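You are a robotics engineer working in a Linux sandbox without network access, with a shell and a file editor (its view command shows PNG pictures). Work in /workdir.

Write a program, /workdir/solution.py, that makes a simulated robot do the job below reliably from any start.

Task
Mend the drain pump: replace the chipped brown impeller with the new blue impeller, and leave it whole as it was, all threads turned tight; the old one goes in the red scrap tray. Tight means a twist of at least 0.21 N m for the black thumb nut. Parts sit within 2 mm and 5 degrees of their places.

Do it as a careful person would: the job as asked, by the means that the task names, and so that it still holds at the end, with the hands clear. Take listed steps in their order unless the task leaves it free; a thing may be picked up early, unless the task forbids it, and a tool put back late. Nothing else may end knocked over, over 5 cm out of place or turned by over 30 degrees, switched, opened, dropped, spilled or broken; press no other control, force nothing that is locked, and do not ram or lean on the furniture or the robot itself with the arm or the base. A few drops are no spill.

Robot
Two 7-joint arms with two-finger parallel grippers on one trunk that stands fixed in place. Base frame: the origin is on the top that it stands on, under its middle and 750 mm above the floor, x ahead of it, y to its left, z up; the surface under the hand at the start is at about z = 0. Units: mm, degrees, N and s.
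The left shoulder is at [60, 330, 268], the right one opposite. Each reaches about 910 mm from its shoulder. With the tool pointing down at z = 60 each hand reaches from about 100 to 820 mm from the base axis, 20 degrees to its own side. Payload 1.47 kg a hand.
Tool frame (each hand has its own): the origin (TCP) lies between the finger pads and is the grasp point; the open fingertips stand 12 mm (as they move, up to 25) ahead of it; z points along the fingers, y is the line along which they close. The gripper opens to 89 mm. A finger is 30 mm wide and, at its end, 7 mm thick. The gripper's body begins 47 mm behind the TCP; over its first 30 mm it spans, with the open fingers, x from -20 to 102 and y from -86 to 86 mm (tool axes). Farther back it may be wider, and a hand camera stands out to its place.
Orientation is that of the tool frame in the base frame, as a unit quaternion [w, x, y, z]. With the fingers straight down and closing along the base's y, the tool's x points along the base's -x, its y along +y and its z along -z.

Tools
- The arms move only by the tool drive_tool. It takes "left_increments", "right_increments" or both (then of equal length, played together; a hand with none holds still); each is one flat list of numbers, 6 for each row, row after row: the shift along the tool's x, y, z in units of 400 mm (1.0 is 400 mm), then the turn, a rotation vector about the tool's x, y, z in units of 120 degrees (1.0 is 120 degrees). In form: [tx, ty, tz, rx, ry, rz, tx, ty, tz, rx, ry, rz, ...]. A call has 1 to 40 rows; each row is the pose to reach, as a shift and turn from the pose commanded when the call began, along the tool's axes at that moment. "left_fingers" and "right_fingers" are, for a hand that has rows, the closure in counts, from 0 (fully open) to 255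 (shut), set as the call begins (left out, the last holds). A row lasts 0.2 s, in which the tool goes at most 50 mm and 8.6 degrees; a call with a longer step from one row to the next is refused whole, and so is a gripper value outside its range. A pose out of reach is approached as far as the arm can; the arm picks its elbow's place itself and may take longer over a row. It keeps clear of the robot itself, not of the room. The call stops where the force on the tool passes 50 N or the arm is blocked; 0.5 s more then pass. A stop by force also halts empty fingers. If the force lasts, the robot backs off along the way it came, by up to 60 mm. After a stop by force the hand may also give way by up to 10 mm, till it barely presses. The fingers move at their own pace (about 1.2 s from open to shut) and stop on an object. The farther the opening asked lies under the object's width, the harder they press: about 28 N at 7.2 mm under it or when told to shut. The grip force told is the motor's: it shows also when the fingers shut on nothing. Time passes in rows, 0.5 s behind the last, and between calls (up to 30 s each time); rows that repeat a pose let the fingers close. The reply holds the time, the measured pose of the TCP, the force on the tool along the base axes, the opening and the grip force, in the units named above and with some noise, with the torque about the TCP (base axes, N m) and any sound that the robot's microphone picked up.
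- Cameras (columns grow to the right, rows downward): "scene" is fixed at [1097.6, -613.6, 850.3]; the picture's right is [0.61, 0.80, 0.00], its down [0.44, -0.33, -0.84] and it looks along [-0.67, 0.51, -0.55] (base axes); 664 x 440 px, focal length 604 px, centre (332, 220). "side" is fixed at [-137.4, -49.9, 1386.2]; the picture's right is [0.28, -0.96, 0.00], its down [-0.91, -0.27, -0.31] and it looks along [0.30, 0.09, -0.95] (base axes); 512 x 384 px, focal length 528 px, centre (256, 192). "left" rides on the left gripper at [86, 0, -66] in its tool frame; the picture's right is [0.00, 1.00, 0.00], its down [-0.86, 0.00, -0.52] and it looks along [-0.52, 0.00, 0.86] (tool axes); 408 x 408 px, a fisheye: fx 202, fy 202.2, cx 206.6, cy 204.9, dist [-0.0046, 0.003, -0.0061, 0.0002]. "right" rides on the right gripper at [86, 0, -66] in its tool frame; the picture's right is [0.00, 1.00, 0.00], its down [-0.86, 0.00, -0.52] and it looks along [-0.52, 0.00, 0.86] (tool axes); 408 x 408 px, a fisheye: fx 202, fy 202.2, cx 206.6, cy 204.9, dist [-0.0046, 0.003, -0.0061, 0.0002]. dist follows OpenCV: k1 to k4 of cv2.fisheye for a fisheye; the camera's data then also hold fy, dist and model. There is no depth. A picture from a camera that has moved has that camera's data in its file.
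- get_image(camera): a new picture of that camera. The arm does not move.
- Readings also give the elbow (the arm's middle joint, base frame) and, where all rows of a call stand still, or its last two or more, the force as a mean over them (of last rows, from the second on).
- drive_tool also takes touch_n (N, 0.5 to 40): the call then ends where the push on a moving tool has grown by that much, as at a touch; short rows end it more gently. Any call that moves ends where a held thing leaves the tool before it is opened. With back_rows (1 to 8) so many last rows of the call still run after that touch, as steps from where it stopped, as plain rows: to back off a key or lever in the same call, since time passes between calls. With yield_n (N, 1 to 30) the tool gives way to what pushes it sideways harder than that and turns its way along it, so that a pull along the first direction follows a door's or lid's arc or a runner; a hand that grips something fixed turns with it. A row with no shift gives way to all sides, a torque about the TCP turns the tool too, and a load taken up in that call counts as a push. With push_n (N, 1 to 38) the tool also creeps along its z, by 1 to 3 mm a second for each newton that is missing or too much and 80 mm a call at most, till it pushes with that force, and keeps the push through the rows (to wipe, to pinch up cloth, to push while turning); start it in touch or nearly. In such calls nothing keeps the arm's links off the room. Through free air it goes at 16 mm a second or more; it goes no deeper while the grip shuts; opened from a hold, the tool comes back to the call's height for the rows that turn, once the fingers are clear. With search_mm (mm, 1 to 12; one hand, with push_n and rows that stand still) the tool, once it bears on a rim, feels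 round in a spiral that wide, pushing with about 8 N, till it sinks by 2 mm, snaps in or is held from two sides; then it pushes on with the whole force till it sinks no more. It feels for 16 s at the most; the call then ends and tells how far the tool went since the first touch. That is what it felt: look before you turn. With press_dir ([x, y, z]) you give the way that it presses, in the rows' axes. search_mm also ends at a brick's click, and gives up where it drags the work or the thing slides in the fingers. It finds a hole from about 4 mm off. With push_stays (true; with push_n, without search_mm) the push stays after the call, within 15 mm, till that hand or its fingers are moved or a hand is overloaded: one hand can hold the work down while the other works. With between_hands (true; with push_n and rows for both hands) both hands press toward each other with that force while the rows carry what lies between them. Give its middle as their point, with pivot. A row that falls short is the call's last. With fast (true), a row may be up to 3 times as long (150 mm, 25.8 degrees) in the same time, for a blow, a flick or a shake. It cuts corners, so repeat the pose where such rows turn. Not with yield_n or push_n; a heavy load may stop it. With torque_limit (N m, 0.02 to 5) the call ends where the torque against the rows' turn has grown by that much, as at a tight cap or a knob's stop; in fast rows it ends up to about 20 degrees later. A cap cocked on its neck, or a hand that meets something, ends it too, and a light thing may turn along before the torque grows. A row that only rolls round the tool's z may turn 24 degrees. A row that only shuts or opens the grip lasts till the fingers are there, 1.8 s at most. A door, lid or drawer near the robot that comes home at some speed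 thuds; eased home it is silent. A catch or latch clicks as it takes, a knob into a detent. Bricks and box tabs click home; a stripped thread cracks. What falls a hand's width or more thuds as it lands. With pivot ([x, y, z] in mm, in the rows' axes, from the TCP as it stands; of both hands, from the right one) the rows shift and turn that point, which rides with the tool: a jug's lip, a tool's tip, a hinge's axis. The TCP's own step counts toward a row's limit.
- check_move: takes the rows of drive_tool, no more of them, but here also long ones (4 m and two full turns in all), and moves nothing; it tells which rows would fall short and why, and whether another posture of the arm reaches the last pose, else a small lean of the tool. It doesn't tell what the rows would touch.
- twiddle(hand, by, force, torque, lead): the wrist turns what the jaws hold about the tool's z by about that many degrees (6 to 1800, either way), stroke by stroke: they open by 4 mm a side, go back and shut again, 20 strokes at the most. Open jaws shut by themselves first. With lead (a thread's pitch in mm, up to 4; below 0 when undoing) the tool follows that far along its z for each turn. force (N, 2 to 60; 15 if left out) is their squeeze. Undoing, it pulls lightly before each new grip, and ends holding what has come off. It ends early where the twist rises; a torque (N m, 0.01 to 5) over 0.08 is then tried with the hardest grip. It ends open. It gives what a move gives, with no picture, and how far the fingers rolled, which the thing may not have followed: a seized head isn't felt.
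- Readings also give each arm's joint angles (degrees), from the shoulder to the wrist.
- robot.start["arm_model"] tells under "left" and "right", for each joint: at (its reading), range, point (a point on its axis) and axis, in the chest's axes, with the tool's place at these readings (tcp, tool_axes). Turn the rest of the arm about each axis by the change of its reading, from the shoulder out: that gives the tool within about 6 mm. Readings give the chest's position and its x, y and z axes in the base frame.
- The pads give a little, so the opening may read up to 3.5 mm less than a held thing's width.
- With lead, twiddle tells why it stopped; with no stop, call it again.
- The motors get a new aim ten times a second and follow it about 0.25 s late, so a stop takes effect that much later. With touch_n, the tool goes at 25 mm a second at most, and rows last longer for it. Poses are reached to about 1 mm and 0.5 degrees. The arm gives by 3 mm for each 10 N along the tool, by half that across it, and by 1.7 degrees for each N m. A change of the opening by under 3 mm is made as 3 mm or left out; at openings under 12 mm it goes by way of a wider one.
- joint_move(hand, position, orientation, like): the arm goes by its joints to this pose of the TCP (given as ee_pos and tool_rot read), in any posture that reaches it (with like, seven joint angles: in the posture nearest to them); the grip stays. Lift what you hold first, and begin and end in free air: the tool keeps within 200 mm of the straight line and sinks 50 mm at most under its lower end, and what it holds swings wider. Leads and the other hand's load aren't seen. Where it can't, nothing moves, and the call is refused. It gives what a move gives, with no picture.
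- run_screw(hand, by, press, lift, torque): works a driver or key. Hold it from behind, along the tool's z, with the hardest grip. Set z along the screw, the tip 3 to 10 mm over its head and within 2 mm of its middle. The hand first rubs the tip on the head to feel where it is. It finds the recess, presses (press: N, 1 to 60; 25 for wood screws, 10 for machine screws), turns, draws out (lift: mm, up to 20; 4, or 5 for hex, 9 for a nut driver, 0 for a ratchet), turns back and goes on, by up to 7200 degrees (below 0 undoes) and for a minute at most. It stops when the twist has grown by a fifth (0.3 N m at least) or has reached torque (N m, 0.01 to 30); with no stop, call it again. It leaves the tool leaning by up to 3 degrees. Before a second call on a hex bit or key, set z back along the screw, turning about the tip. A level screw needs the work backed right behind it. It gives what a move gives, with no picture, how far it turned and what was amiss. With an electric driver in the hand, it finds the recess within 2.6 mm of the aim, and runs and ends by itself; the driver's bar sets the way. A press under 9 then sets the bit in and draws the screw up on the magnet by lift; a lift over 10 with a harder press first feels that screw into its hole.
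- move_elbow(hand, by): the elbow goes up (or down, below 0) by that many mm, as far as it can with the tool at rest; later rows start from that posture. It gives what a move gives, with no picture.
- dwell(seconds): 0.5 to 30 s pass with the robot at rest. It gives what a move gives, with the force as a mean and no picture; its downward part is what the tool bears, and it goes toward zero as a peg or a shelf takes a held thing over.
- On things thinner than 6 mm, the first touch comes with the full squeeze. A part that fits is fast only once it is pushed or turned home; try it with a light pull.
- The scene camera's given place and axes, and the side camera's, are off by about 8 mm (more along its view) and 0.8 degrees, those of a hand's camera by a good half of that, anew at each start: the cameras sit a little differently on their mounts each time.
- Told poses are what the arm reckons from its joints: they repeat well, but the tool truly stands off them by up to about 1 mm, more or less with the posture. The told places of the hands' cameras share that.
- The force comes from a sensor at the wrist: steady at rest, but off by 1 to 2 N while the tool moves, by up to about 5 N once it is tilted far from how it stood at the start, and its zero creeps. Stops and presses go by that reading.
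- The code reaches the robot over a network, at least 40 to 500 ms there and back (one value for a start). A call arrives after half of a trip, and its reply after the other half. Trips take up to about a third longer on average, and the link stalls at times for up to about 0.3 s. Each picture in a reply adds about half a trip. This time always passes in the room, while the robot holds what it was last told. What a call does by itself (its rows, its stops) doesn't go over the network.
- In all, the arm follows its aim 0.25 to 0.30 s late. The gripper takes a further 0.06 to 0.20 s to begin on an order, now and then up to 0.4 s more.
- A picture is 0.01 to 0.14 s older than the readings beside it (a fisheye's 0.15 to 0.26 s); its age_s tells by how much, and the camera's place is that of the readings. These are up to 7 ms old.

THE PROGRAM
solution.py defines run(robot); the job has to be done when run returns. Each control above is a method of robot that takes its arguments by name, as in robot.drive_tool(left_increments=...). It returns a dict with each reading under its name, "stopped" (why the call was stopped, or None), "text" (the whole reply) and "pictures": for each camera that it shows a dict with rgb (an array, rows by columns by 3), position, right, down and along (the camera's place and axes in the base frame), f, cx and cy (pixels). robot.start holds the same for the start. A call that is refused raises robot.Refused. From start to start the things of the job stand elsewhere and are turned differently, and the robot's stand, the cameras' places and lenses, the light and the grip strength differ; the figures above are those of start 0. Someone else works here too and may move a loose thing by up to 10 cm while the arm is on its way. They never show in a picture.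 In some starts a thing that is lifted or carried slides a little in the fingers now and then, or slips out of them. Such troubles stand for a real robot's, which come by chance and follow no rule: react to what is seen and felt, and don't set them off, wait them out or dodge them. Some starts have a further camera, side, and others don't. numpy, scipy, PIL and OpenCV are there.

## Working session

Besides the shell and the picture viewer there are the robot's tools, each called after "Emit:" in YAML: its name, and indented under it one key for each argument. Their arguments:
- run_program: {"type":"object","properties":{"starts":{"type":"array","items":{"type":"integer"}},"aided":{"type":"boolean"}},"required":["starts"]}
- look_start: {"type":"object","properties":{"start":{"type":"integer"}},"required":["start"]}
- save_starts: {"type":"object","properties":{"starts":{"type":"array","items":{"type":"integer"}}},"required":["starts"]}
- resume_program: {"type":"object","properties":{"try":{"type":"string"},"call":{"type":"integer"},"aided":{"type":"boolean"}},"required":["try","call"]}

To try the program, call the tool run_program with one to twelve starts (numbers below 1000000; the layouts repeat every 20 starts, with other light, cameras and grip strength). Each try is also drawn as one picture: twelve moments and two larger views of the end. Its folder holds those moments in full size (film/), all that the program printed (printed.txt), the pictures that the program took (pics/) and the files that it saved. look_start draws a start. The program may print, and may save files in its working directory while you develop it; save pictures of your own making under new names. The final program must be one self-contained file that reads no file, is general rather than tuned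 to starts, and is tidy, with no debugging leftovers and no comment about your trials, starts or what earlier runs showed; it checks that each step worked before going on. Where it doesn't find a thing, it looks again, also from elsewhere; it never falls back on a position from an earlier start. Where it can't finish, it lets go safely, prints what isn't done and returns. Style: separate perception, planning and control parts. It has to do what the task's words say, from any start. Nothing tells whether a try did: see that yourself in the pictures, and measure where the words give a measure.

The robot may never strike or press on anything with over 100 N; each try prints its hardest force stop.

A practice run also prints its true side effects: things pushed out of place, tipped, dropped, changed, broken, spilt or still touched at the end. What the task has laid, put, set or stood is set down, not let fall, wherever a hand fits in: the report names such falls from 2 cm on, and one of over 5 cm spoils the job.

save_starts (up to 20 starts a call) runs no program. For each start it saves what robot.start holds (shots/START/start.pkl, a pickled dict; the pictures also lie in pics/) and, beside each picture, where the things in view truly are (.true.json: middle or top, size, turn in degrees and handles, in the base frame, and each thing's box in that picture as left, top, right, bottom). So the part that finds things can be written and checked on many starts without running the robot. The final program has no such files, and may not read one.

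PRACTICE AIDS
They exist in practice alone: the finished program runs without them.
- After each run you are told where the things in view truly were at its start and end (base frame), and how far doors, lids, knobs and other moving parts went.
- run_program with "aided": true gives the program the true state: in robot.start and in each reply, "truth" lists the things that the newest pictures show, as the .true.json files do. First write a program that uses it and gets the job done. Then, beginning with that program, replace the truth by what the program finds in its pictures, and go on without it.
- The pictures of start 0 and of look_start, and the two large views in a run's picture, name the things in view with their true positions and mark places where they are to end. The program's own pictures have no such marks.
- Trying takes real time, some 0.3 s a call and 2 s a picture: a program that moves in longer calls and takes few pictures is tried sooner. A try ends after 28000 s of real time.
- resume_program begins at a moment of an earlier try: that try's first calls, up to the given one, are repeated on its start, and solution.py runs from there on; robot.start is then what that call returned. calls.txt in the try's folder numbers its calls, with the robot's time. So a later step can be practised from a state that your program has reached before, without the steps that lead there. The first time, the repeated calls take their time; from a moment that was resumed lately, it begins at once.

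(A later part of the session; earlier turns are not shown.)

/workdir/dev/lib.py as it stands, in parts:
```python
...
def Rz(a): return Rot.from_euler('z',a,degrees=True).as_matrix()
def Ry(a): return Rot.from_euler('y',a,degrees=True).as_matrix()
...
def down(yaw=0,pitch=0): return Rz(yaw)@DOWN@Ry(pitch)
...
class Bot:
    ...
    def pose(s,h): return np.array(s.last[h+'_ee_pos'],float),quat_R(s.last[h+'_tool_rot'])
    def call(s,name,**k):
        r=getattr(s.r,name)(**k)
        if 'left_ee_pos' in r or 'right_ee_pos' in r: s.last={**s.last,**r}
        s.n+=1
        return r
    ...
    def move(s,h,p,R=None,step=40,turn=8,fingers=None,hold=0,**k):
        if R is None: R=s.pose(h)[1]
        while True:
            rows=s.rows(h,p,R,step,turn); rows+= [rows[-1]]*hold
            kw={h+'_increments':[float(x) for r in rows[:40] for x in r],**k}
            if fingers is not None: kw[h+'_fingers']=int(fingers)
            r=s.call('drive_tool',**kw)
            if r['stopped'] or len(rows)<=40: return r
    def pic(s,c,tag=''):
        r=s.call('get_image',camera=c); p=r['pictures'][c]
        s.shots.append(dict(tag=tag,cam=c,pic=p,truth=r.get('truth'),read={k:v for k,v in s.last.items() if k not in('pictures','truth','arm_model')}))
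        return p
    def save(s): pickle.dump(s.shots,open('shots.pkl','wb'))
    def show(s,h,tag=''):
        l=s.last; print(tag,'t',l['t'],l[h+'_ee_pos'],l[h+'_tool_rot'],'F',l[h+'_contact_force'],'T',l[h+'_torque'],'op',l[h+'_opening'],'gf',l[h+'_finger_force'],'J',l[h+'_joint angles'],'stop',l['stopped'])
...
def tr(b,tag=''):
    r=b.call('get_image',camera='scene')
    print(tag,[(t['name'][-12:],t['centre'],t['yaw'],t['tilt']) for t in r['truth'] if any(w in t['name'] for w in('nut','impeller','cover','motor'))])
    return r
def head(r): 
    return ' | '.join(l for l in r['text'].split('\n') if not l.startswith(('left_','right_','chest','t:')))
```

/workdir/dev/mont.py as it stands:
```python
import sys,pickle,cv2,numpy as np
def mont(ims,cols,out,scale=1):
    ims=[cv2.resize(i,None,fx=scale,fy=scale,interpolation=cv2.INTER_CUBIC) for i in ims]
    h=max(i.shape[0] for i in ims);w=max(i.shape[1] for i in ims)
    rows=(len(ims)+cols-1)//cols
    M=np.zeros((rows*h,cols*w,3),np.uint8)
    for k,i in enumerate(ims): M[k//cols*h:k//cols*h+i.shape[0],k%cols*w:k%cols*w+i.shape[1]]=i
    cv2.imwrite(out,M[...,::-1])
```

```bash
cd /workdir; cat $(ls -d runs/* | tail -1)/printed.txt
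```

```text
 t 5.4 [270.3, -299.7, 119.8] [-0.21, 0.675, -0.674, -0.212] F [-0.3, -0.3, 0.0] T [0.05, -0.05, -0.01] op 88.8 gf 0.0 J [-26.7, -35.9, 3.5, 169.9, 36.6, 67.0, 44.8] stop None
 t 7.6 [255.9, -260.3, 109.9] [0.301, -0.64, 0.64, 0.299] F [-0.3, -0.3, -0.6] T [0.1, -0.06, -0.03] op 88.8 gf 0.0 J [-24.1, -27.4, -3.3, 172.3, 45.4, 70.1, 33.5] stop None
 t 10.2 [269.2, -381.0, 131.1] [0.27, -0.653, 0.654, 0.271] F [0.2, 0.3, 0.3] T [-0.04, -0.01, 0.02] op 88.8 gf 0.1 J [-33.8, -16.8, -11.7, 156.3, 28.0, 76.2, 30.3] stop None
 t 13.6 [300.1, -0.6, 250.7] [0.001, 0.709, -0.705, -0.001] F [0.1, 0.4, -0.1] T [-0.06, 0.0, 0.01] op 88.8 gf 0.0 J [33.0, -13.2, 19.4, 126.3, 4.8, 66.3, -39.8] stop None
0 88.8 14.8
50 72.0 16.4
100 54.0 18.0
150 36.8 19.6
170 30.0 21.1
200 18.8 22.5
230 7.9 23.9
255 0.0 25.3
130 43.2 27.3
 t 28.9 [262.6, -78.3, 200.5] [0.0, 0.708, -0.706, -0.001] F [-0.1, -0.3, 0.0] T [0.03, -0.02, 0.0] op 43.2 gf 0.1 J [36.8, -0.9, 26.7, 122.5, 0.5, 58.4, -26.7] stop None
 t 30.7 [263.5, -77.6, 133.4] [0.0, -0.705, 0.709, -0.001] F [-0.2, 0.1, -0.1] T [-0.02, -0.04, 0.0] op 43.2 gf 0.1 J [37.0, 5.0, 26.8, 128.4, -3.2, 47.1, -24.5] stop None
closed t 33.9 [263.4, -77.6, 134.0] [-0.001, -0.705, 0.709, -0.002] F [-0.5, 0.5, 0.8] T [-0.01, 0.03, 0.01] op 28.1 gf 27.9 J [37.0, 4.9, 26.8, 128.4, -3.1, 47.1, -24.5] stop None
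 t 36.8 [263.4, -77.6, 134.0] [-0.001, -0.705, 0.71, -0.002] F [-0.4, 0.0, 0.3] T [0.0, 0.02, -0.03] op 28.1 gf 28.0 J [37.0, 4.9, 26.8, 128.4, -3.1, 47.1, -24.6] stop None
fingers rolled: -360.0 | strokes: 3
 t 61.6 [263.6, -77.0, 134.3] [-0.002, 0.711, 0.703, 0.0] F [0.2, 0.0, -0.2] T [0.0, 0.03, 0.01] op 41.5 gf 0.1 J [43.2, 4.8, 20.4, 128.1, -2.1, 47.7, 154.3] stop None
 [('pump motor', [260.0, -135.0, 59.0], -94.0, 0), ('lue impeller', [274.0, 43.0, 18.0], 172.0, 0), ('pump cover', [246.0, -132.0, 98.0], -94.0, 0), ('ck thumb nut', [263.0, -78.0, 115.0], -95.0, 0), ('ck thumb nut', [256.0, -187.0, 114.0], -94.0, 0), ('own impeller', [260.0, -135.0, 82.0], -94.0, 0)]
fingers rolled: -360.0 | strokes: 3
 t 97.2 [263.4, -77.5, 135.7] [0.001, 0.713, 0.702, -0.004] F [0.0, 0.2, -0.4] T [-0.03, 0.01, 0.01] op 41.5 gf 0.0 J [41.2, 4.5, 22.3, 128.4, -1.9, 47.3, 153.9] stop None
 [('pump motor', [260.0, -135.0, 59.0], -94.0, 0), ('lue impeller', [274.0, 43.0, 18.0], 172.0, 0), ('pump cover', [246.0, -132.0, 98.0], -94.0, 0), ('ck thumb nut', [263.0, -78.0, 116.0], -95.0, 0), ('ck thumb nut', [256.0, -187.0, 114.0], -94.0, 0), ('own impeller', [260.0, -135.0, 82.0], -94.0, 0)]
fingers rolled: -360.0 | strokes: 3
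 t 132.9 [263.4, -77.7, 136.2] [0.004, 0.711, 0.703, 0.0] F [0.5, 0.0, -0.2] T [0.0, 0.08, 0.0] op 41.5 gf 0.1 J [40.2, 4.4, 23.6, 128.4, -2.5, 47.2, 154.8] stop None
 [('pump motor', [260.0, -135.0, 59.0], -94.0, 0), ('lue impeller', [274.0, 43.0, 18.0], 172.0, 0), ('pump cover', [246.0, -132.0, 98.0], -94.0, 0), ('ck thumb nut', [263.0, -78.0, 117.0], -95.0, 0), ('ck thumb nut', [256.0, -187.0, 114.0], -94.0, 0), ('own impeller', [260.0, -135.0, 82.0], -94.0, 0)]
fingers rolled: -360.0 | strokes: 3
 t 168.9 [263.6, -77.8, 137.0] [0.0, 0.71, 0.704, 0.001] F [0.3, -0.1, -0.5] T [0.0, 0.06, -0.01] op 41.5 gf 0.0 J [39.5, 4.6, 24.3, 128.0, -2.7, 47.9, 155.1] stop None
 [('pump motor', [260.0, -135.0, 59.0], -94.0, 0), ('lue impeller', [274.0, 43.0, 18.0], 172.0, 0), ('pump cover', [246.0, -132.0, 98.0], -94.0, 0), ('ck thumb nut', [263.0, -78.0, 118.0], -97.0, 0), ('ck thumb nut', [256.0, -187.0, 114.0], -94.0, 0), ('own impeller', [260.0, -135.0, 82.0], -94.0, 0)]
fingers rolled: -360.0 | strokes: 3
 t 204.5 [263.4, -77.4, 137.9] [-0.003, 0.711, 0.703, 0.001] F [0.2, 0.0, -0.3] T [0.0, 0.02, 0.0] op 41.5 gf 0.0 J [39.5, 4.7, 24.3, 127.7, -2.5, 48.4, 154.7] stop None
 [('pump motor', [260.0, -135.0, 59.0], -94.0, 0), ('lue impeller', [274.0, 43.0, 18.0], 172.0, 0), ('pump cover', [246.0, -132.0, 98.0], -94.0, 0), ('ck thumb nut', [263.0, -78.0, 119.0], -97.0, 0), ('ck thumb nut', [256.0, -187.0, 114.0], -94.0, 0), ('own impeller', [260.0, -135.0, 82.0], -94.0, 0)]
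fingers rolled: -360.0 | strokes: 3
 t 239.8 [263.5, -77.0, 139.2] [-0.001, 0.709, 0.705, 0.0] F [0.3, 0.1, -0.3] T [-0.02, 0.05, 0.0] op 41.2 gf 0.0 J [39.2, 4.3, 24.5, 127.9, -2.5, 48.3, 155.0] stop None
 [('pump motor', [260.0, -135.0, 59.0], -94.0, 0), ('lue impeller', [274.0, 43.0, 18.0], 172.0, 0), ('pump cover', [246.0, -132.0, 98.0], -94.0, 0), ('ck thumb nut', [263.0, -78.0, 120.0], -98.0, 0), ('ck thumb nut', [256.0, -187.0, 114.0], -94.0, 0), ('own impeller', [260.0, -135.0, 82.0], -94.0, 0)]
```

```bash
cd /workdir/dev; python3 -c "
from mont import *
S=pickle.load(open('../runs/003_start0/shots.pkl','rb'))
mont([S[i]['pic']['rgb'][::-1,::-1][60:408,30:378] for i in (0,1,4,11)],2,'../v/a.png',2.2)
"
```

```text
(no output)
```

View /workdir/v/a.png

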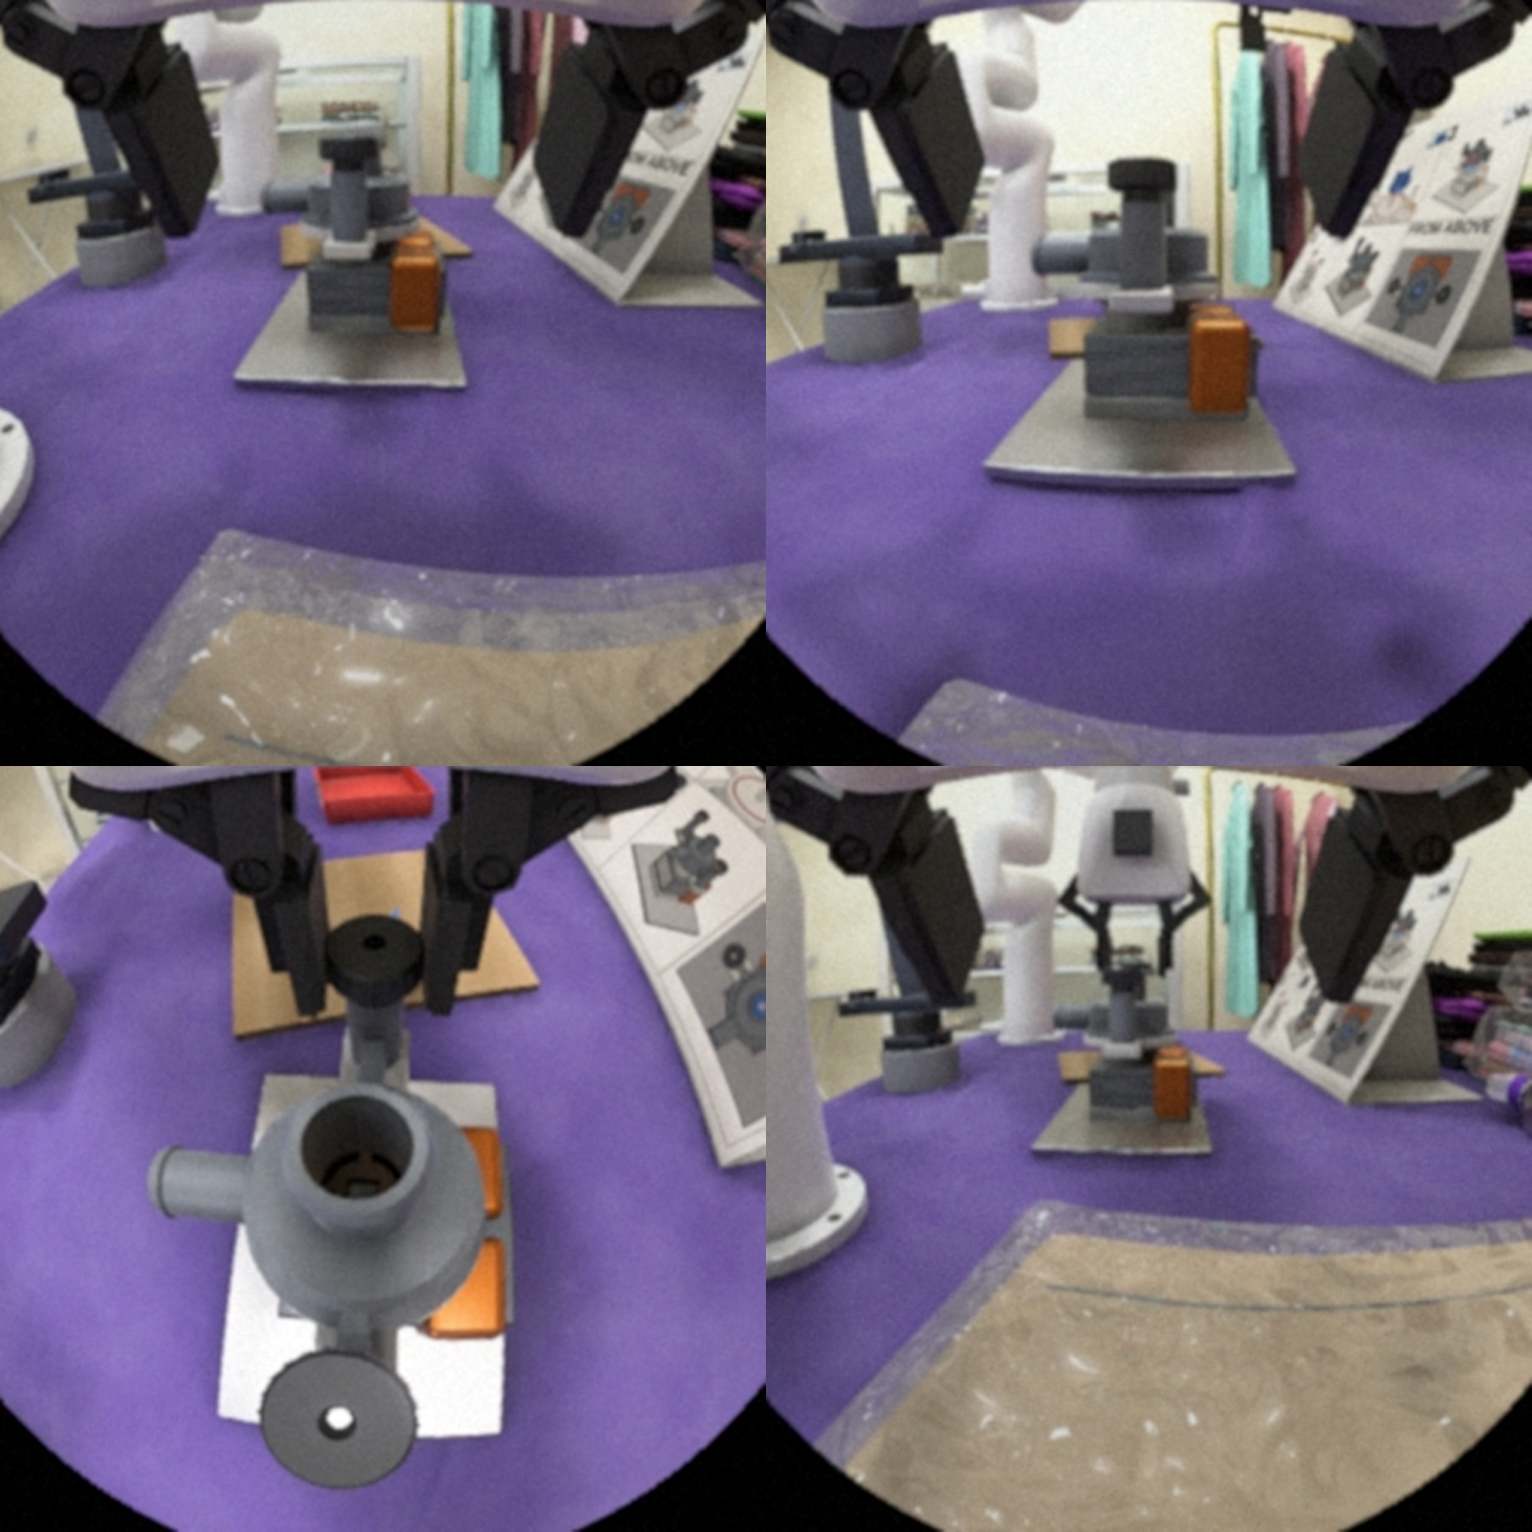

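```bash
cd /workdir; cat >> dev/lib.py <<'E'
def counts(w): return int(np.clip(round(np.interp(w,[0,7.9,18.8,30,36.8,54,72,88.8],[255,230,200,170,150,100,50,0])),0,255))
_log=open('log.txt','w')
import builtins
def print(*a): builtins.print(*a,file=_log,flush=True)
def tip(w): return 12+np.sqrt(55**2-(35.465-(88.8-w)/2)**2)-42.04
E
cat > dev/e3.py <<'E'
def run(robot):
    b=Bot(robot)
    H='left'
    b.move('right',[330,-420,200],down(90,0))
    b.move('right',[270,-380,130],down(90,0)@Ry(-45)); b.show('right')
    b.move(H,[300,0,250],down(90,0)); b.show(H)
    for n,spot in (([263,-78],[190,20]),([256,-187],[185,70])):
        n=np.r_[n,0.]
        b.move(H,n+[0,0,200],down(90,0),fingers=counts(44))
        b.move(H,n+[0,0,134],down(90,0),step=20); b.show(H)
        for i in range(5):
            t0=time.time()
            r=b.call('twiddle',hand=H,by=-1800,force=30,lead=-1,torque=1.0); print(head(r),time.time()-t0); b.show(H); tr(b)
            if r['left_opening']<31: break
        b.pic(H,'off')
        p,R=b.pose(H)
        b.move(H,p+[0,0,30],step=10); b.show(H); tr(b); b.pic(H,'lifted'); b.pic('right')
        b.move(H,[*spot,170]); b.move(H,[*spot,50]); b.pic(H,'overboard')
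        r=b.move(H,[*spot,25],step=2,touch_n=3); b.show(H,'touch'); print(head(r)); tr(b)
        b.move(H,b.pose(H)[0],fingers=counts(44)); b.move(H,[*spot,200],step=20); tr(b)
    print('CALL',b.n)
    c=np.array([260,-135,0.])
    b.move(H,c+[0,0,200],down(86,0),fingers=counts(50)); b.pic(H,'nonuts')
    b.move(H,c+[0,0,133],step=20); b.show(H)
    b.move(H,b.pose(H)[0],fingers=255); b.show(H,'closed'); b.pic(H,'cover')
    for dz in (2,4,8,16,30,50,60):
        r=b.move(H,c+[0,0,133+dz],down(86,0),step=3,hold=2); b.show(H,dz); tr(b)
    b.pic(H,'coverup'); b.pic('right')
    b.move(H,[260,130,200]); b.move(H,[260,130,85]); b.pic(H,'overboard')
    r=b.move(H,[260,130,50],step=2,touch_n=4); b.show(H,'touch'); print(head(r)); tr(b)
    b.move(H,b.pose(H)[0],fingers=counts(50)); b.move(H,[260,130,200],step=20); tr(b); b.pic(H,'coverdown')
    print('CALL',b.n)
    for yaw,z,dx in ((86,150,86),(86,130,40),(176,130,40),(176,130,86),(131,130,0)):
        b.move(H,c+[0,0,z+20]+Rz(yaw)@[dx,0,0],down(yaw,0),fingers=0); b.pic(H,'open')
    print('CALL',b.n)
    b.save()
E
cat dev/lib.py dev/e3.py > solution.py
```

```text
(no output)
```

Emit:
run_program:
  starts: [0]
  aided: true

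```text
start 0: the program did not end by itself; ended at 25724 s after 17894 calls; force stops 0; side effects: none; picture: runs/004_start0/film.png
truly, at the start (base frame, mm): pump motor middle [260.0, -135.0, 59.0], turned -94.0 degrees; new blue impeller middle [274.0, 43.0, 18.0], turned 172.0 degrees; pump cover middle [246.0, -132.0, 98.0], turned -94.0 degrees; black thumb nut middle [263.0, -78.0, 114.0], turned -94.0 degrees; black thumb nut middle [256.0, -187.0, 114.0], turned -94.0 degrees; scrap top [259.0, 316.0, 4.0], turned -79.0 degrees; drain pump leaflet middle [560.0, 100.0, 133.0], turned -90.0 degrees; bagged beige trousers middle [352.0, -523.0, 29.0], turned -103.0 degrees; open laundry bag middle [365.0, -527.0, 21.0]; folded sarong middle [353.0, -524.0, 9.0], turned -103.0 degrees; perfume spray bottle middle [629.0, -257.0, 29.0], turned 173.0 degrees; pump parts board middle [258.0, 82.0, 4.0], turned -78.0 degrees; paper slip middle [624.0, -420.0, 1.0], its own corners [[616.0, -378.0, 0.0], [588.0, -443.0, 0.0], [632.0, -462.0, 0.0], [660.0, -398.0, 0.0]], 100% lying open; perfume bottle trigger middle [662.0, -188.0, 29.0], turned to -0.0 degrees (shut 0.0, open 16.0); folded sweater middle [811.0, -532.0, 129.0], turned -97.0 degrees; red scrap tray middle [259.0, 316.0, 15.0], turned -79.0 degrees
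truly, at the end (base frame, mm): pump motor middle [260.0, -135.0, 59.0], turned -94.0 degrees; new blue impeller middle [274.0, 43.0, 18.0], turned 172.0 degrees; pump cover middle [246.0, -132.0, 98.0], turned -94.0 degrees; black thumb nut middle [190.0, 20.0, 17.0], turned 82.0 degrees; black thumb nut middle [185.0, 69.0, 17.0], turned 86.0 degrees; scrap top [259.0, 316.0, 4.0], turned -79.0 degrees; bagged beige trousers middle [352.0, -523.0, 29.0], turned -103.0 degrees; folded sarong middle [353.0, -524.0, 9.0], turned -103.0 degrees; open laundry bag middle [365.0, -527.0, 21.0]; pump parts board middle [258.0, 82.0, 4.0], turned -78.0 degrees; drain pump leaflet middle [560.0, 100.0, 133.0], turned -90.0 degrees; paper slip middle [624.0, -420.0, 1.0], its own corners [[616.0, -378.0, 0.0], [588.0, -443.0, 0.0], [632.0, -462.0, 0.0], [660.0, -398.0, 0.0]], 100% lying open; perfume spray bottle middle [629.0, -257.0, 29.0], turned 173.0 degrees; red scrap tray middle [259.0, 316.0, 15.0], turned -79.0 degrees; perfume bottle trigger middle [662.0, -188.0, 29.0], turned to -0.0 degrees (shut 0.0, open 16.0)
truly, parts that move: perfume bottle trigger turns from 0 (shut) to 16 (open) degrees: -0 at the start, -0 to -0 on the way, -0 at the end
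```

```bash
cd /workdir; cat $(ls -d runs/* | tail -1)/log.txt | sed "s/('pump motor', \[260.0, -135.0, 59.0\], -94.0, 0), //; s/('lue impeller', \[274.0, 43.0, 18.0\], 172.0, 0), //; s/J \[.*\]//; s/\.0\b//g"
```

```text
 t 5.6 [270.3, -380.8, 130.2] [-0.27, 0.655, -0.653, -0.269] F [-0.3, 0.4, 0] T [-0.03, -0.03, -0.02] op 88.8 gf 0  stop None
 t 9.1 [299.7, -0.4, 250] [0, 0.708, -0.706, 0] F [0.1, 0, -0.1] T [0.01, 0.02, 0] op 88.8 gf 0.1  stop None
 t 13.3 [262.9, -77.4, 133.2] [0, -0.705, 0.71, 0] F [0, -0.2, 0.1] T [0.02, 0, -0.01] op 43.9 gf 0.1  stop None
fingers rolled: -900 | strokes: 6 119.3365888595581
 t 82.2 [263.5, -77.7, 136] [-0.001, 0.709, 0.705, 0.002] F [0.1, -0.1, -0.3] T [0.02, 0.01, 0] op 41.5 gf 0  stop None
 [('pump cover', [246, -132, 98], -94, 0), ('ck thumb nut', [263, -78, 117], 85, 0), ('ck thumb nut', [256, -187, 114], -94, 0)]
fingers rolled: -900 | strokes: 6 107.31986927986145
 t 158.5 [263.6, -77.8, 138] [-0.003, 0.713, 0.701, -0.007] F [0.2, -0.1, -0.4] T [0.01, 0.02, -0.01] op 41.5 gf 0.1  stop None
 [('pump cover', [246, -132, 98], -94, 0), ('ck thumb nut', [263, -78, 119], -97, 0), ('ck thumb nut', [256, -187, 114], -94, 0)]
fingers rolled: -540 | strokes: 4 | stopped: it has come off its thread and is still held 84.69898319244385
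 t 205.5 [264.1, -78, 144.3] [0.004, 0.712, 0.702, -0.002] F [0, -0.2, -0.5] T [0.02, 0, 0] op 28.1 gf 28.3  stop it has come off its thread and is still held
 [('pump cover', [246, -132, 98], -94, 0), ('ck thumb nut', [264, -78, 126], 82, 2), ('ck thumb nut', [256, -187, 114], -94, 0)]
 t 208.7 [263.5, -77.6, 174] [0.004, 0.712, 0.702, -0.002] F [0.3, -0.1, -0.4] T [0.01, 0.04, -0.01] op 28.1 gf 27.6  stop None
 [('pump cover', [246, -132, 98], -94, 0), ('ck thumb nut', [263, -77, 156], 82, 2), ('ck thumb nut', [256, -187, 114], -94, 0)]
touch t 218.1 [190, 19.6, 34.7] [0.004, 0.712, 0.702, -0.002] F [0.4, -0.2, -0.5] T [0.02, 0.05, 0] op 27.6 gf 27.5  stop stopped in row 10 (left hand): the force on the tool changed by as much as was asked; the commanded pose now lies on the row's line, as far along as the tool got
left joints allow a turn about the tool's z of: [330, -20] | stopped in row 10 (left hand): the force on the tool changed by as much as was asked; the commanded pose now lies on the row's line, as far along as the tool got
 [('pump cover', [246, -132, 98], -94, 0), ('ck thumb nut', [190, 20, 17], 82, 1), ('ck thumb nut', [256, -187, 114], -94, 0)]
 [('pump cover', [246, -132, 98], -94, 0), ('ck thumb nut', [190, 20, 17], 82, 0), ('ck thumb nut', [256, -187, 114], -94, 0)]
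 t 231.4 [255.2, -188.1, 134.2] [-0.001, 0.708, -0.706, -0.001] F [0.1, 0.3, -0.3] T [-0.06, 0.02, 0.01] op 43.6 gf 0  stop None
fingers rolled: -900 | strokes: 6 144.60071563720703
 t 298.6 [256.3, -187.1, 136.4] [-0.003, 0.705, 0.71, 0.003] F [0.3, -0.2, -0.2] T [0.01, 0.04, 0] op 41.5 gf 0  stop None
 [('pump cover', [246, -132, 98], -94, 0), ('ck thumb nut', [190, 20, 17], 82, 0), ('ck thumb nut', [256, -187, 117], 87, 0)]
fingers rolled: -900 | strokes: 6 130.871826171875
 t 376.3 [256.6, -187.6, 139.2] [-0.006, 0.706, 0.708, -0.004] F [0.7, -0.2, -0.3] T [0.02, 0.09, -0.01] op 41.5 gf 0.1  stop None
 [('pump cover', [246, -132, 98], -94, 0), ('ck thumb nut', [190, 20, 17], 82, 0), ('ck thumb nut', [256, -187, 119], -94, 0)]
fingers rolled: -540 | strokes: 4 | stopped: it has come off its thread and is still held 93.22491693496704
 t 424.5 [256.7, -186.4, 145.9] [-0.003, 0.705, 0.71, -0.003] F [0.5, 0.3, -0.8] T [-0.06, 0.07, -0.01] op 28.1 gf 28.2  stop it has come off its thread and is still held
 [('pump cover', [246, -132, 98], -94, 0), ('ck thumb nut', [190, 20, 17], 82, 0), ('ck thumb nut', [256, -187, 126], 86, 2)]
 t 427.5 [257.1, -186.8, 176.5] [-0.003, 0.705, 0.71, -0.003] F [0.4, 0.2, -0.4] T [-0.03, 0.04, -0.01] op 28.1 gf 28.1  stop None
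 [('pump cover', [246, -132, 98], -94, 0), ('ck thumb nut', [190, 20, 17], 82, 0), ('ck thumb nut', [257, -187, 156], 86, 2), ('own impeller', [260, -135, 82], -94, 0)]
touch t 437.6 [185.2, 69.3, 36.4] [-0.004, 0.705, 0.71, -0.002] F [0.6, 0.2, -0.4] T [-0.03, 0.09, -0.02] op 28.1 gf 28.4  stop stopped in row 9 (left hand): the force on the tool changed by as much as was asked; the commanded pose now lies on the row's line, as far along as the tool got
left joints allow a turn about the tool's z of: [360, -20] | stopped in row 9 (left hand): the force on the tool changed by as much as was asked; the commanded pose now lies on the row's line, as far along as the tool got
 [('pump cover', [246, -132, 98], -94, 0), ('ck thumb nut', [190, 20, 17], 82, 0), ('ck thumb nut', [185, 69, 17], 86, 1)]
 [('pump cover', [246, -132, 98], -94, 0), ('ck thumb nut', [190, 20, 17], 82, 0), ('ck thumb nut', [185, 69, 17], 86, 0)]
CALL 45
 t 448.5 [215.3, -11, 200] [-0.003, 0.17, 0.985, -0.003] F [0.4, 0.4, -0.9] T [-0.07, 0.04, -0.01] op 49.6 gf 0  stop None
closed t 450.5 [215.3, -11, 199.9] [-0.003, 0.17, 0.985, -0.002] F [0.6, 0.4, -0.8] T [-0.07, 0.07, -0.01] op 0 gf 18.6  stop None
```

```bash
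cd /workdir; ls runs runs/004_start0 | head -30; sed -n 1,56p runs/004_start0/calls.txt | tr '\n' ';'; echo; tail -n 5 runs/004_start0/log.txt; ls runs/004_start0/pics | wc -l; df -h . | tail -1; cat dev/lib.py | wc -l
```

```text
runs:
002_start0
003_start0
004_start0

runs/004_start0:
calls.txt
film
film.png
log.txt
pics
printed.txt
solution.py
1 3.4 s drive_tool;2 5.6 s drive_tool;3 9.1 s drive_tool;4 11.4 s drive_tool;5 13.3 s drive_tool;6 82.2 s twiddle;7 82.7 s get_image;8 158.5 s twiddle;9 159.0 s get_image;10 205.5 s twiddle;11 206.0 s get_image;12 206.8 s get_image;13 208.7 s drive_tool;14 209.1 s get_image;15 209.9 s get_image;16 210.7 s get_image;17 212.7 s drive_tool;18 214.3 s drive_tool;19 214.8 s get_image;20 218.1 s drive_tool;21 218.6 s get_image;22 220.5 s drive_tool;23 223.3 s drive_tool;24 223.7 s get_image;25 229.6 s drive_tool;26 231.4 s drive_tool;27 298.6 s twiddle;28 299.1 s get_image;29 376.3 s twiddle;30 376.8 s get_image;31 424.5 s twiddle;32 424.9 s get_image;33 425.6 s get_image;34 427.5 s drive_tool;35 428.1 s get_image;36 428.8 s get_image;37 429.5 s get_image;38 432.4 s drive_tool;39 434.1 s drive_tool;40 434.5 s get_image;41 437.6 s drive_tool;42 438.1 s get_image;43 439.9 s drive_tool;44 442.8 s drive_tool;45 443.2 s get_image;46 446.5 s drive_tool;47 447.0 s get_image;48 448.5 s drive_tool;49 450.5 s drive_tool;50 450.9 s get_image;51 452.6 s drive_tool;52 454.1 s drive_tool;53 455.5 s drive_tool;54 456.9 s drive_tool;55 458.4 s drive_tool;56 459.8 s drive_tool;
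 [('pump motor', [260.0, -135.0, 59.0], -94.0, 0), ('lue impeller', [274.0, 43.0, 18.0], 172.0, 0), ('pump cover', [246.0, -132.0, 98.0], -94.0, 0), ('ck thumb nut', [190.0, 20.0, 17.0], 82.0, 0), ('ck thumb nut', [185.0, 69.0, 17.0], 86.0, 1)]
 [('pump motor', [260.0, -135.0, 59.0], -94.0, 0), ('lue impeller', [274.0, 43.0, 18.0], 172.0, 0), ('pump cover', [246.0, -132.0, 98.0], -94.0, 0), ('ck thumb nut', [190.0, 20.0, 17.0], 82.0, 0), ('ck thumb nut', [185.0, 69.0, 17.0], 86.0, 0)]
CALL 45
 t 448.5 [215.3, -11.0, 200.0] [-0.003, 0.17, 0.985, -0.003] F [0.4, 0.4, -0.9] T [-0.07, 0.04, -0.01] op 49.6 gf 0.0 J [-27.4, -74.3, 64.7, 132.5, 61.6, 97.2, 175.3] stop None
closed t 450.5 [215.3, -11.0, 199.9] [-0.003, 0.17, 0.985, -0.002] F [0.6, 0.4, -0.8] T [-0.07, 0.07, -0.01] op 0.0 gf 18.6 J [-27.4, -74.3, 64.7, 132.5, 61.6, 97.2, 175.3] stop None
52
/dev/vda        252G  1.5G   80G   2% /
53
```

```bash
cd /workdir; cat > dev/lib.py <<'E'
import numpy as np, pickle, time, builtins
from scipy.spatial.transform import Rotation as Rot
_log=open('log.txt','w')
def print(*a): builtins.print(*a,file=_log,flush=True)
def quat_R(q): return Rot.from_quat([q[1],q[2],q[3],q[0]]).as_matrix()
DOWN=np.diag([-1.,1.,-1.])
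def Rz(a): return Rot.from_euler('z',a,degrees=True).as_matrix()
def Ry(a): return Rot.from_euler('y',a,degrees=True).as_matrix()
def Rx(a): return Rot.from_euler('x',a,degrees=True).as_matrix()
def down(yaw=0,pitch=0): return Rz(yaw)@DOWN@Ry(pitch)
def wrap(a,p=360): return (a+p/2)%p-p/2
def yaw_of(R): return np.degrees(np.arctan2(-R[0,1],R[1,1]))
def counts(w): return int(np.clip(round(np.interp(w,[0,7.9,18.8,30,36.8,54,72,88.8],[255,230,200,170,150,100,50,0])),0,255))
def tip(w): return 12+np.sqrt(55**2-(35.465-(88.8-w)/2)**2)-42.04
SH={'left':np.array([60,330.]),'right':np.array([60,-330.])}
def bearing(h,p): d=np.array(p[:2])-SH[h]; return np.degrees(np.arctan2(d[1],d[0]))
class Bot:
    def __init__(s,robot,maxcalls=200,maxwall=900):
        s.r=robot; s.last=dict(robot.start); s.n=0; s.shots=[]; s.t0=time.time(); s.maxcalls=maxcalls; s.maxwall=maxwall
    def pose(s,h): return np.array(s.last[h+'_ee_pos'],float),quat_R(s.last[h+'_tool_rot'])
    def call(s,name,**k):
        if s.n>=s.maxcalls or time.time()-s.t0>s.maxwall:
            s.save(); raise RuntimeError('watchdog')
        r=getattr(s.r,name)(**k); s.last={**s.last,**r}; s.n+=1
        return r
    def drive(s,h,rows,fingers=None,**k):
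        kw={h+'_increments':[float(x) for r in rows for x in np.r_[np.array(r[:3])/400,np.array(r[3:])/120]],**k}
        if fingers is not None: kw[h+'_fingers']=int(fingers)
        return s.call('drive_tool',**kw)
    def move(s,h,p,R=None,step=45,turn=8.3,fingers=None,hold=0,**k):
        p0,R0=s.pose(h); p=np.array(p,float)
        if R is None: R=R0
        j=s.last[h+'_joint angles'][6]-(bearing(h,p)-bearing(h,p0))
        dy=wrap(yaw_of(R)-yaw_of(R0)); dy=wrap(j+dy)-j
        w=Rot.from_matrix((Rz(dy)@R0).T@R).as_rotvec()
        n=int(max(1,np.ceil(np.linalg.norm(p-p0)/step),np.ceil((abs(dy)+np.degrees(np.linalg.norm(w)))/turn)))
        P=[(p0+(p-p0)*i/n,Rz(dy*i/n)@R0@Rot.from_rotvec(w*i/n).as_matrix()) for i in range(1,n+1)]
        P+=[P[-1]]*hold
        for a in range(0,len(P),40):
            rows=[np.r_[R0.T@(q-p0),Rot.from_matrix(R0.T@Q).as_rotvec(degrees=True)] for q,Q in P[a:a+40]]
            r=s.drive(h,rows,fingers,**k)
            if r['stopped']: break
            p0,R0=P[a:a+40][-1]
        return r
    def grip(s,h,c): return s.drive(h,[[0]*6],c)
    def pic(s,c,tag=''):
        r=s.call('get_image',camera=c); p=r['pictures'][c]
        s.shots.append(dict(tag=tag,cam=c,pic=p,truth=r.get('truth'),read={k:v for k,v in s.last.items() if k not in('pictures','truth','arm_model')}))
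        return p
    def save(s): pickle.dump(s.shots,open('shots.pkl','wb'))
    def show(s,h,tag=''):
        l=s.last; p,R=s.pose(h); w=Rot.from_matrix(R@down(yaw_of(R)).T).as_rotvec(degrees=True)
        print(tag,'#%d t'%s.n,l['t'],'w%d'%(time.time()-s.t0),l[h+'_ee_pos'],'yaw %.1f tilt %.1f %.1f'%(yaw_of(R),w[0],w[1]),'F',l[h+'_contact_force'],'T',l[h+'_torque'],'op',l[h+'_opening'],l[h+'_finger_force'],'J7',l[h+'_joint angles'][6],(l['stopped'] or '')[:60])
def things(r,name): return [t for t in r['truth'] if name in t['name']]
def tr(b,tag='',names=('nut','impeller','cover','motor'),cam='scene'):
    r=b.call('get_image',camera=cam)
    print(tag,'; '.join('%s %s %d %d'%(t['name'][-12:],[int(x) for x in t['centre']],t['yaw'],t['tilt']) for t in r['truth'] if any(w in t['name'] for w in names)))
    return r
def head(r): 
    return ' | '.join(l for l in r['text'].split('\n') if not l.startswith(('left','right','chest','t:')))
E
cat > dev/e4.py <<'E'
def run(robot):
    b=Bot(robot,60,400); H='left'
    print(time.time())
    m=things(robot.start,'pump motor')[0]; c=np.r_[m['centre'][:2],0]
    b.move('right',[300,-600,380],down(0))
    b.move(H,[350,0,340],down(0),fingers=0); b.show(H); b.pic(H,'over')
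    be=bearing(H,c)
    for yaw,z,dx in ((be+45,190,50),(be+135,165,60),(be+225,165,30),(be+315,165,70)):
        p=c+[0,0,z]+Rz(yaw)@[dx,0,0]
        b.move(H,p,down(yaw)); b.show(H,str((np.round(p,1),round(yaw,1)))); b.pic(H,'pump'); print(b.last['left_joint angles'])
    for i in range(3):
        b.move(H,p,down(yaw)); b.show(H)
    b.move(H,[300,50,250],down(200)); b.pic(H,'board')
    imp=things(b.last,'blue')[0]; q=np.r_[imp['centre'][:2],0]
    yaw=imp['yaw']; yaw=wrap(yaw-30,90)+30
    for z,dx in ((90,70),(60,0)):
        b.move(H,q+[0,0,z]+Rz(yaw)@[dx,0,0],down(yaw)); b.show(H); b.pic(H,'imp')
    b.move(H,q+[0,0,34],down(yaw),fingers=counts(64),step=10,touch_n=8); b.show(H)
    b.grip(H,255); b.show(H,'closed'); b.pic(H,'held0')
    b.move(H,q+[0,0,140],down(yaw)); b.show(H); b.pic(H,'held1'); print(things(b.last,'blue'))
    b.move(H,q+[0,100,140],down(yaw)); b.show(H); print(head(b.last))
    b.move(H,q+[0,0,60],down(yaw)); b.show(H); b.pic(H,'held2'); print(things(b.last,'blue')); 
    b.save(); print(time.time())
E
cat dev/lib.py dev/e4.py > solution.py
```

```text
(no output)
```

Emit:
run_program:
  starts: [1,7,8,17]
  aided: true

```text
start 1: the program ran to its end; ended at 33 s after 28 calls; force stops 0; side effects: dp impeller is still touched; picture: runs/005_start1/film.png
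truly, at the start (base frame, mm): pump motor middle [218.0, -201.0, 59.0], turned -35.0 degrees; new blue impeller middle [242.0, 74.0, 18.0], turned 22.0 degrees; pump cover middle [208.0, -210.0, 98.0], turned -35.0 degrees; black thumb nut middle [170.0, -168.0, 114.0], turned -35.0 degrees; black thumb nut middle [260.0, -230.0, 114.0], turned -35.0 degrees; scrap top [267.0, 269.0, 4.0], turned -86.0 degrees; drain pump leaflet middle [550.0, 90.0, 133.0], turned -90.0 degrees; pump parts board middle [299.0, 49.0, 4.0], turned -80.0 degrees; bagged beige trousers middle [352.0, -573.0, 29.0], turned -103.0 degrees; open laundry bag middle [365.0, -577.0, 21.0]; folded sarong middle [353.0, -574.0, 9.0], turned -103.0 degrees; perfume bottle trigger middle [662.0, -238.0, 29.0], turned to -0.0 degrees (shut 0.0, open 16.0); perfume spray bottle middle [629.0, -307.0, 29.0], turned 173.0 degrees; red scrap tray middle [267.0, 269.0, 15.0], turned -86.0 degrees; paper slip middle [624.0, -470.0, 1.0], its own corners [[616.0, -429.0, 0.0], [588.0, -493.0, 0.0], [632.0, -512.0, 0.0], [660.0, -448.0, 0.0]], 100% lying open
truly, at the end (base frame, mm): pump motor middle [218.0, -201.0, 59.0], turned -35.0 degrees; new blue impeller middle [241.0, 74.0, 42.0], turned 22.0 degrees; pump cover middle [208.0, -210.0, 98.0], turned -35.0 degrees; black thumb nut middle [170.0, -168.0, 114.0], turned -35.0 degrees; black thumb nut middle [260.0, -230.0, 114.0], turned -35.0 degrees; scrap top [267.0, 269.0, 4.0], turned -86.0 degrees; pump parts board middle [299.0, 49.0, 4.0], turned -80.0 degrees; red scrap tray middle [267.0, 269.0, 15.0], turned -86.0 degrees; drain pump leaflet middle [550.0, 90.0, 133.0], turned -90.0 degrees; bagged beige trousers middle [352.0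, -573.0, 29.0], turned -103.0 degrees; open laundry bag middle [365.0, -577.0, 21.0]; folded sarong middle [353.0, -574.0, 9.0], turned -103.0 degrees
truly, parts that move: perfume bottle trigger turns from 0 (shut) to 16 (open) degrees: -0 at the start, -0 to -0 on the way, -0 at the end

start 7: the program ran to its end; ended at 32 s after 28 calls; force stops 0; side effects: none; picture: runs/005_start7/film.png
truly, at the start (base frame, mm): pump motor middle [179.0, -165.0, 59.0], turned -89.0 degrees; new blue impeller middle [200.0, 4.0, 18.0], turned 159.0 degrees; pump cover middle [166.0, -163.0, 98.0], turned -89.0 degrees; black thumb nut middle [178.0, -107.0, 114.0], turned -89.0 degrees; black thumb nut middle [180.0, -217.0, 114.0], turned -89.0 degrees; chipped brown impeller middle [179.0, -165.0, 82.0], turned -89.0 degrees; scrap top [208.0, 242.0, 4.0], turned -95.0 degrees; bagged beige trousers middle [302.0, -573.0, 29.0], turned -103.0 degrees; drain pump leaflet middle [490.0, 93.0, 133.0], turned -88.0 degrees; open laundry bag middle [315.0, -577.0, 21.0]; folded sarong middle [303.0, -574.0, 9.0], turned -103.0 degrees; paper slip middle [574.0, -470.0, 1.0], its own corners [[566.0, -428.0, 0.0], [538.0, -493.0, 0.0], [582.0, -512.0, 0.0], [610.0, -448.0, 0.0]], 100% lying open; perfume spray bottle middle [579.0, -307.0, 29.0], turned 173.0 degrees; folded sweater middle [761.0, -582.0, 129.0], turned -97.0 degrees; perfume bottle trigger middle [612.0, -238.0, 29.0], turned to -0.0 degrees (shut 0.0, open 16.0); folded shirt middle [770.0, -558.0, 101.0], turned -92.0 degrees
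truly, at the end (base frame, mm): pump motor middle [179.0, -165.0, 59.0], turned -89.0 degrees; new blue impeller middle [259.0, 23.0, 18.0], turned 159.0 degrees; pump cover middle [166.0, -163.0, 98.0], turned -89.0 degrees; black thumb nut middle [178.0, -107.0, 114.0], turned -89.0 degrees; black thumb nut middle [180.0, -217.0, 114.0], turned -89.0 degrees; chipped brown impeller middle [179.0, -165.0, 82.0], turned -89.0 degrees; scrap top [208.0, 242.0, 4.0], turned -95.0 degrees; pump parts board middle [212.0, 53.0, 4.0], turned -87.0 degrees; red scrap tray middle [208.0, 242.0, 15.0], turned -95.0 degrees; drain pump leaflet middle [490.0, 93.0, 133.0], turned -88.0 degrees; bagged beige trousers middle [302.0, -573.0, 29.0], turned -103.0 degrees; open laundry bag middle [315.0, -577.0, 21.0]; folded sarong middle [303.0, -574.0, 9.0], turned -103.0 degrees
truly, parts that move: perfume bottle trigger turns from 0 (shut) to 16 (open) degrees: -0 at the start, -0 to -0 on the way, -0 at the end

start 8: the program ran to its end; ended at 40 s after 28 calls; force stops 0; side effects: dp impeller is still touched; picture: runs/005_start8/film.png
truly, at the start (base frame, mm): pump motor middle [162.0, -151.0, 59.0], turned -141.0 degrees; new blue impeller middle [213.0, 33.0, 18.0], turned 53.0 degrees; pump cover middle [155.0, -139.0, 98.0], turned -141.0 degrees; black thumb nut middle [207.0, -115.0, 114.0], turned -141.0 degrees; black thumb nut middle [121.0, -184.0, 114.0], turned -141.0 degrees; chipped brown impeller middle [162.0, -151.0, 82.0], turned -141.0 degrees; scrap top [217.0, 294.0, 4.0], turned -87.0 degrees; drain pump leaflet middle [504.0, 97.0, 133.0], turned -88.0 degrees; bagged beige trousers middle [302.0, -523.0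, 29.0], turned -103.0 degrees; open laundry bag middle [315.0, -527.0, 21.0]; folded sarong middle [303.0, -524.0, 9.0], turned -103.0 degrees; perfume bottle trigger middle [612.0, -188.0, 29.0], turned to -0.0 degrees (shut 0.0, open 16.0); pump parts board middle [235.0, 107.0, 4.0], turned -87.0 degrees; paper slip middle [574.0, -420.0, 1.0], its own corners [[566.0, -379.0, 0.0], [538.0, -443.0, 0.0], [582.0, -462.0, 0.0], [610.0, -398.0, 0.0]], 100% lying open; perfume spray bottle middle [579.0, -257.0, 29.0], turned 173.0 degrees; folded t-shirt middle [813.0, 172.0, 93.0], turned -87.0 degrees
truly, at the end (base frame, mm): pump motor middle [162.0, -151.0, 59.0], turned -141.0 degrees; new blue impeller middle [213.0, 33.0, 43.0], turned 54.0 degrees; pump cover middle [155.0, -139.0, 98.0], turned -141.0 degrees; black thumb nut middle [207.0, -115.0, 114.0], turned -141.0 degrees; black thumb nut middle [121.0, -184.0, 114.0], turned -141.0 degrees; chipped brown impeller middle [162.0, -151.0, 82.0], turned -141.0 degrees; scrap top [217.0, 294.0, 4.0], turned -87.0 degrees; pump parts board middle [235.0, 107.0, 4.0], turned -87.0 degrees; red scrap tray middle [217.0, 294.0, 15.0], turned -87.0 degrees; drain pump leaflet middle [504.0, 97.0, 133.0], turned -88.0 degrees; bagged beige trousers middle [302.0, -523.0, 29.0], turned -103.0 degrees; open laundry bag middle [315.0, -527.0, 21.0]; folded sarong middle [303.0, -524.0, 9.0], turned -103.0 degrees
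truly, parts that move: perfume bottle trigger turns from 0 (shut) to 16 (open) degrees: -0 at the start, -0 to -0 on the way, -0 at the end

start 17: the program ran to its end; ended at 41 s after 28 calls; force stops 0; side effects: dp impeller is still touched; picture: runs/005_start17/film.png
truly, at the start (base frame, mm): pump motor middle [349.0, -165.0, 59.0], turned -56.0 degrees; new blue impeller middle [208.0, 70.0, 16.0], turned 162.0 degrees; pump cover middle [336.0, -170.0, 98.0], turned -56.0 degrees; black thumb nut middle [316.0, -117.0, 114.0], turned -56.0 degrees; black thumb nut middle [378.0, -208.0, 114.0], turned -56.0 degrees; chipped brown impeller middle [349.0, -165.0, 82.0], turned -56.0 degrees; scrap top [257.0, 232.0, 4.0], turned -90.0 degrees; bagged beige trousers middle [352.0, -573.0, 29.0], turned -103.0 degrees; open laundry bag middle [365.0, -577.0, 21.0]; folded sarong middle [353.0, -574.0, 9.0], turned -103.0 degrees; drain pump leaflet middle [560.0, 50.0, 133.0], turned -90.0 degrees; pump parts board middle [307.0, 47.0, 4.0], turned -91.0 degrees; red scrap tray middle [257.0, 232.0, 15.0], turned -90.0 degrees
truly, at the end (base frame, mm): pump motor middle [349.0, -165.0, 59.0], turned -56.0 degrees; new blue impeller middle [207.0, 71.0, 42.0], turned 163.0 degrees; pump cover middle [336.0, -170.0, 98.0], turned -56.0 degrees; black thumb nut middle [316.0, -117.0, 114.0], turned -56.0 degrees; black thumb nut middle [378.0, -208.0, 114.0], turned -56.0 degrees; chipped brown impeller middle [349.0, -165.0, 82.0], turned -56.0 degrees; scrap top [257.0, 232.0, 4.0], turned -90.0 degrees; pump parts board middle [307.0, 47.0, 4.0], turned -91.0 degrees; red scrap tray middle [257.0, 232.0, 15.0], turned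 -90.0 degrees; drain pump leaflet middle [560.0, 50.0, 133.0], turned -90.0 degrees; bagged beige trousers middle [352.0, -573.0, 29.0], turned -103.0 degrees; open laundry bag middle [365.0, -577.0, 21.0]; folded sarong middle [353.0, -574.0, 9.0], turned -103.0 degrees
truly, parts that move: perfume bottle trigger turns from 0 (shut) to 16 (open) degrees: -0 at the start, -0 to -0 on the way, -0 at the end
```

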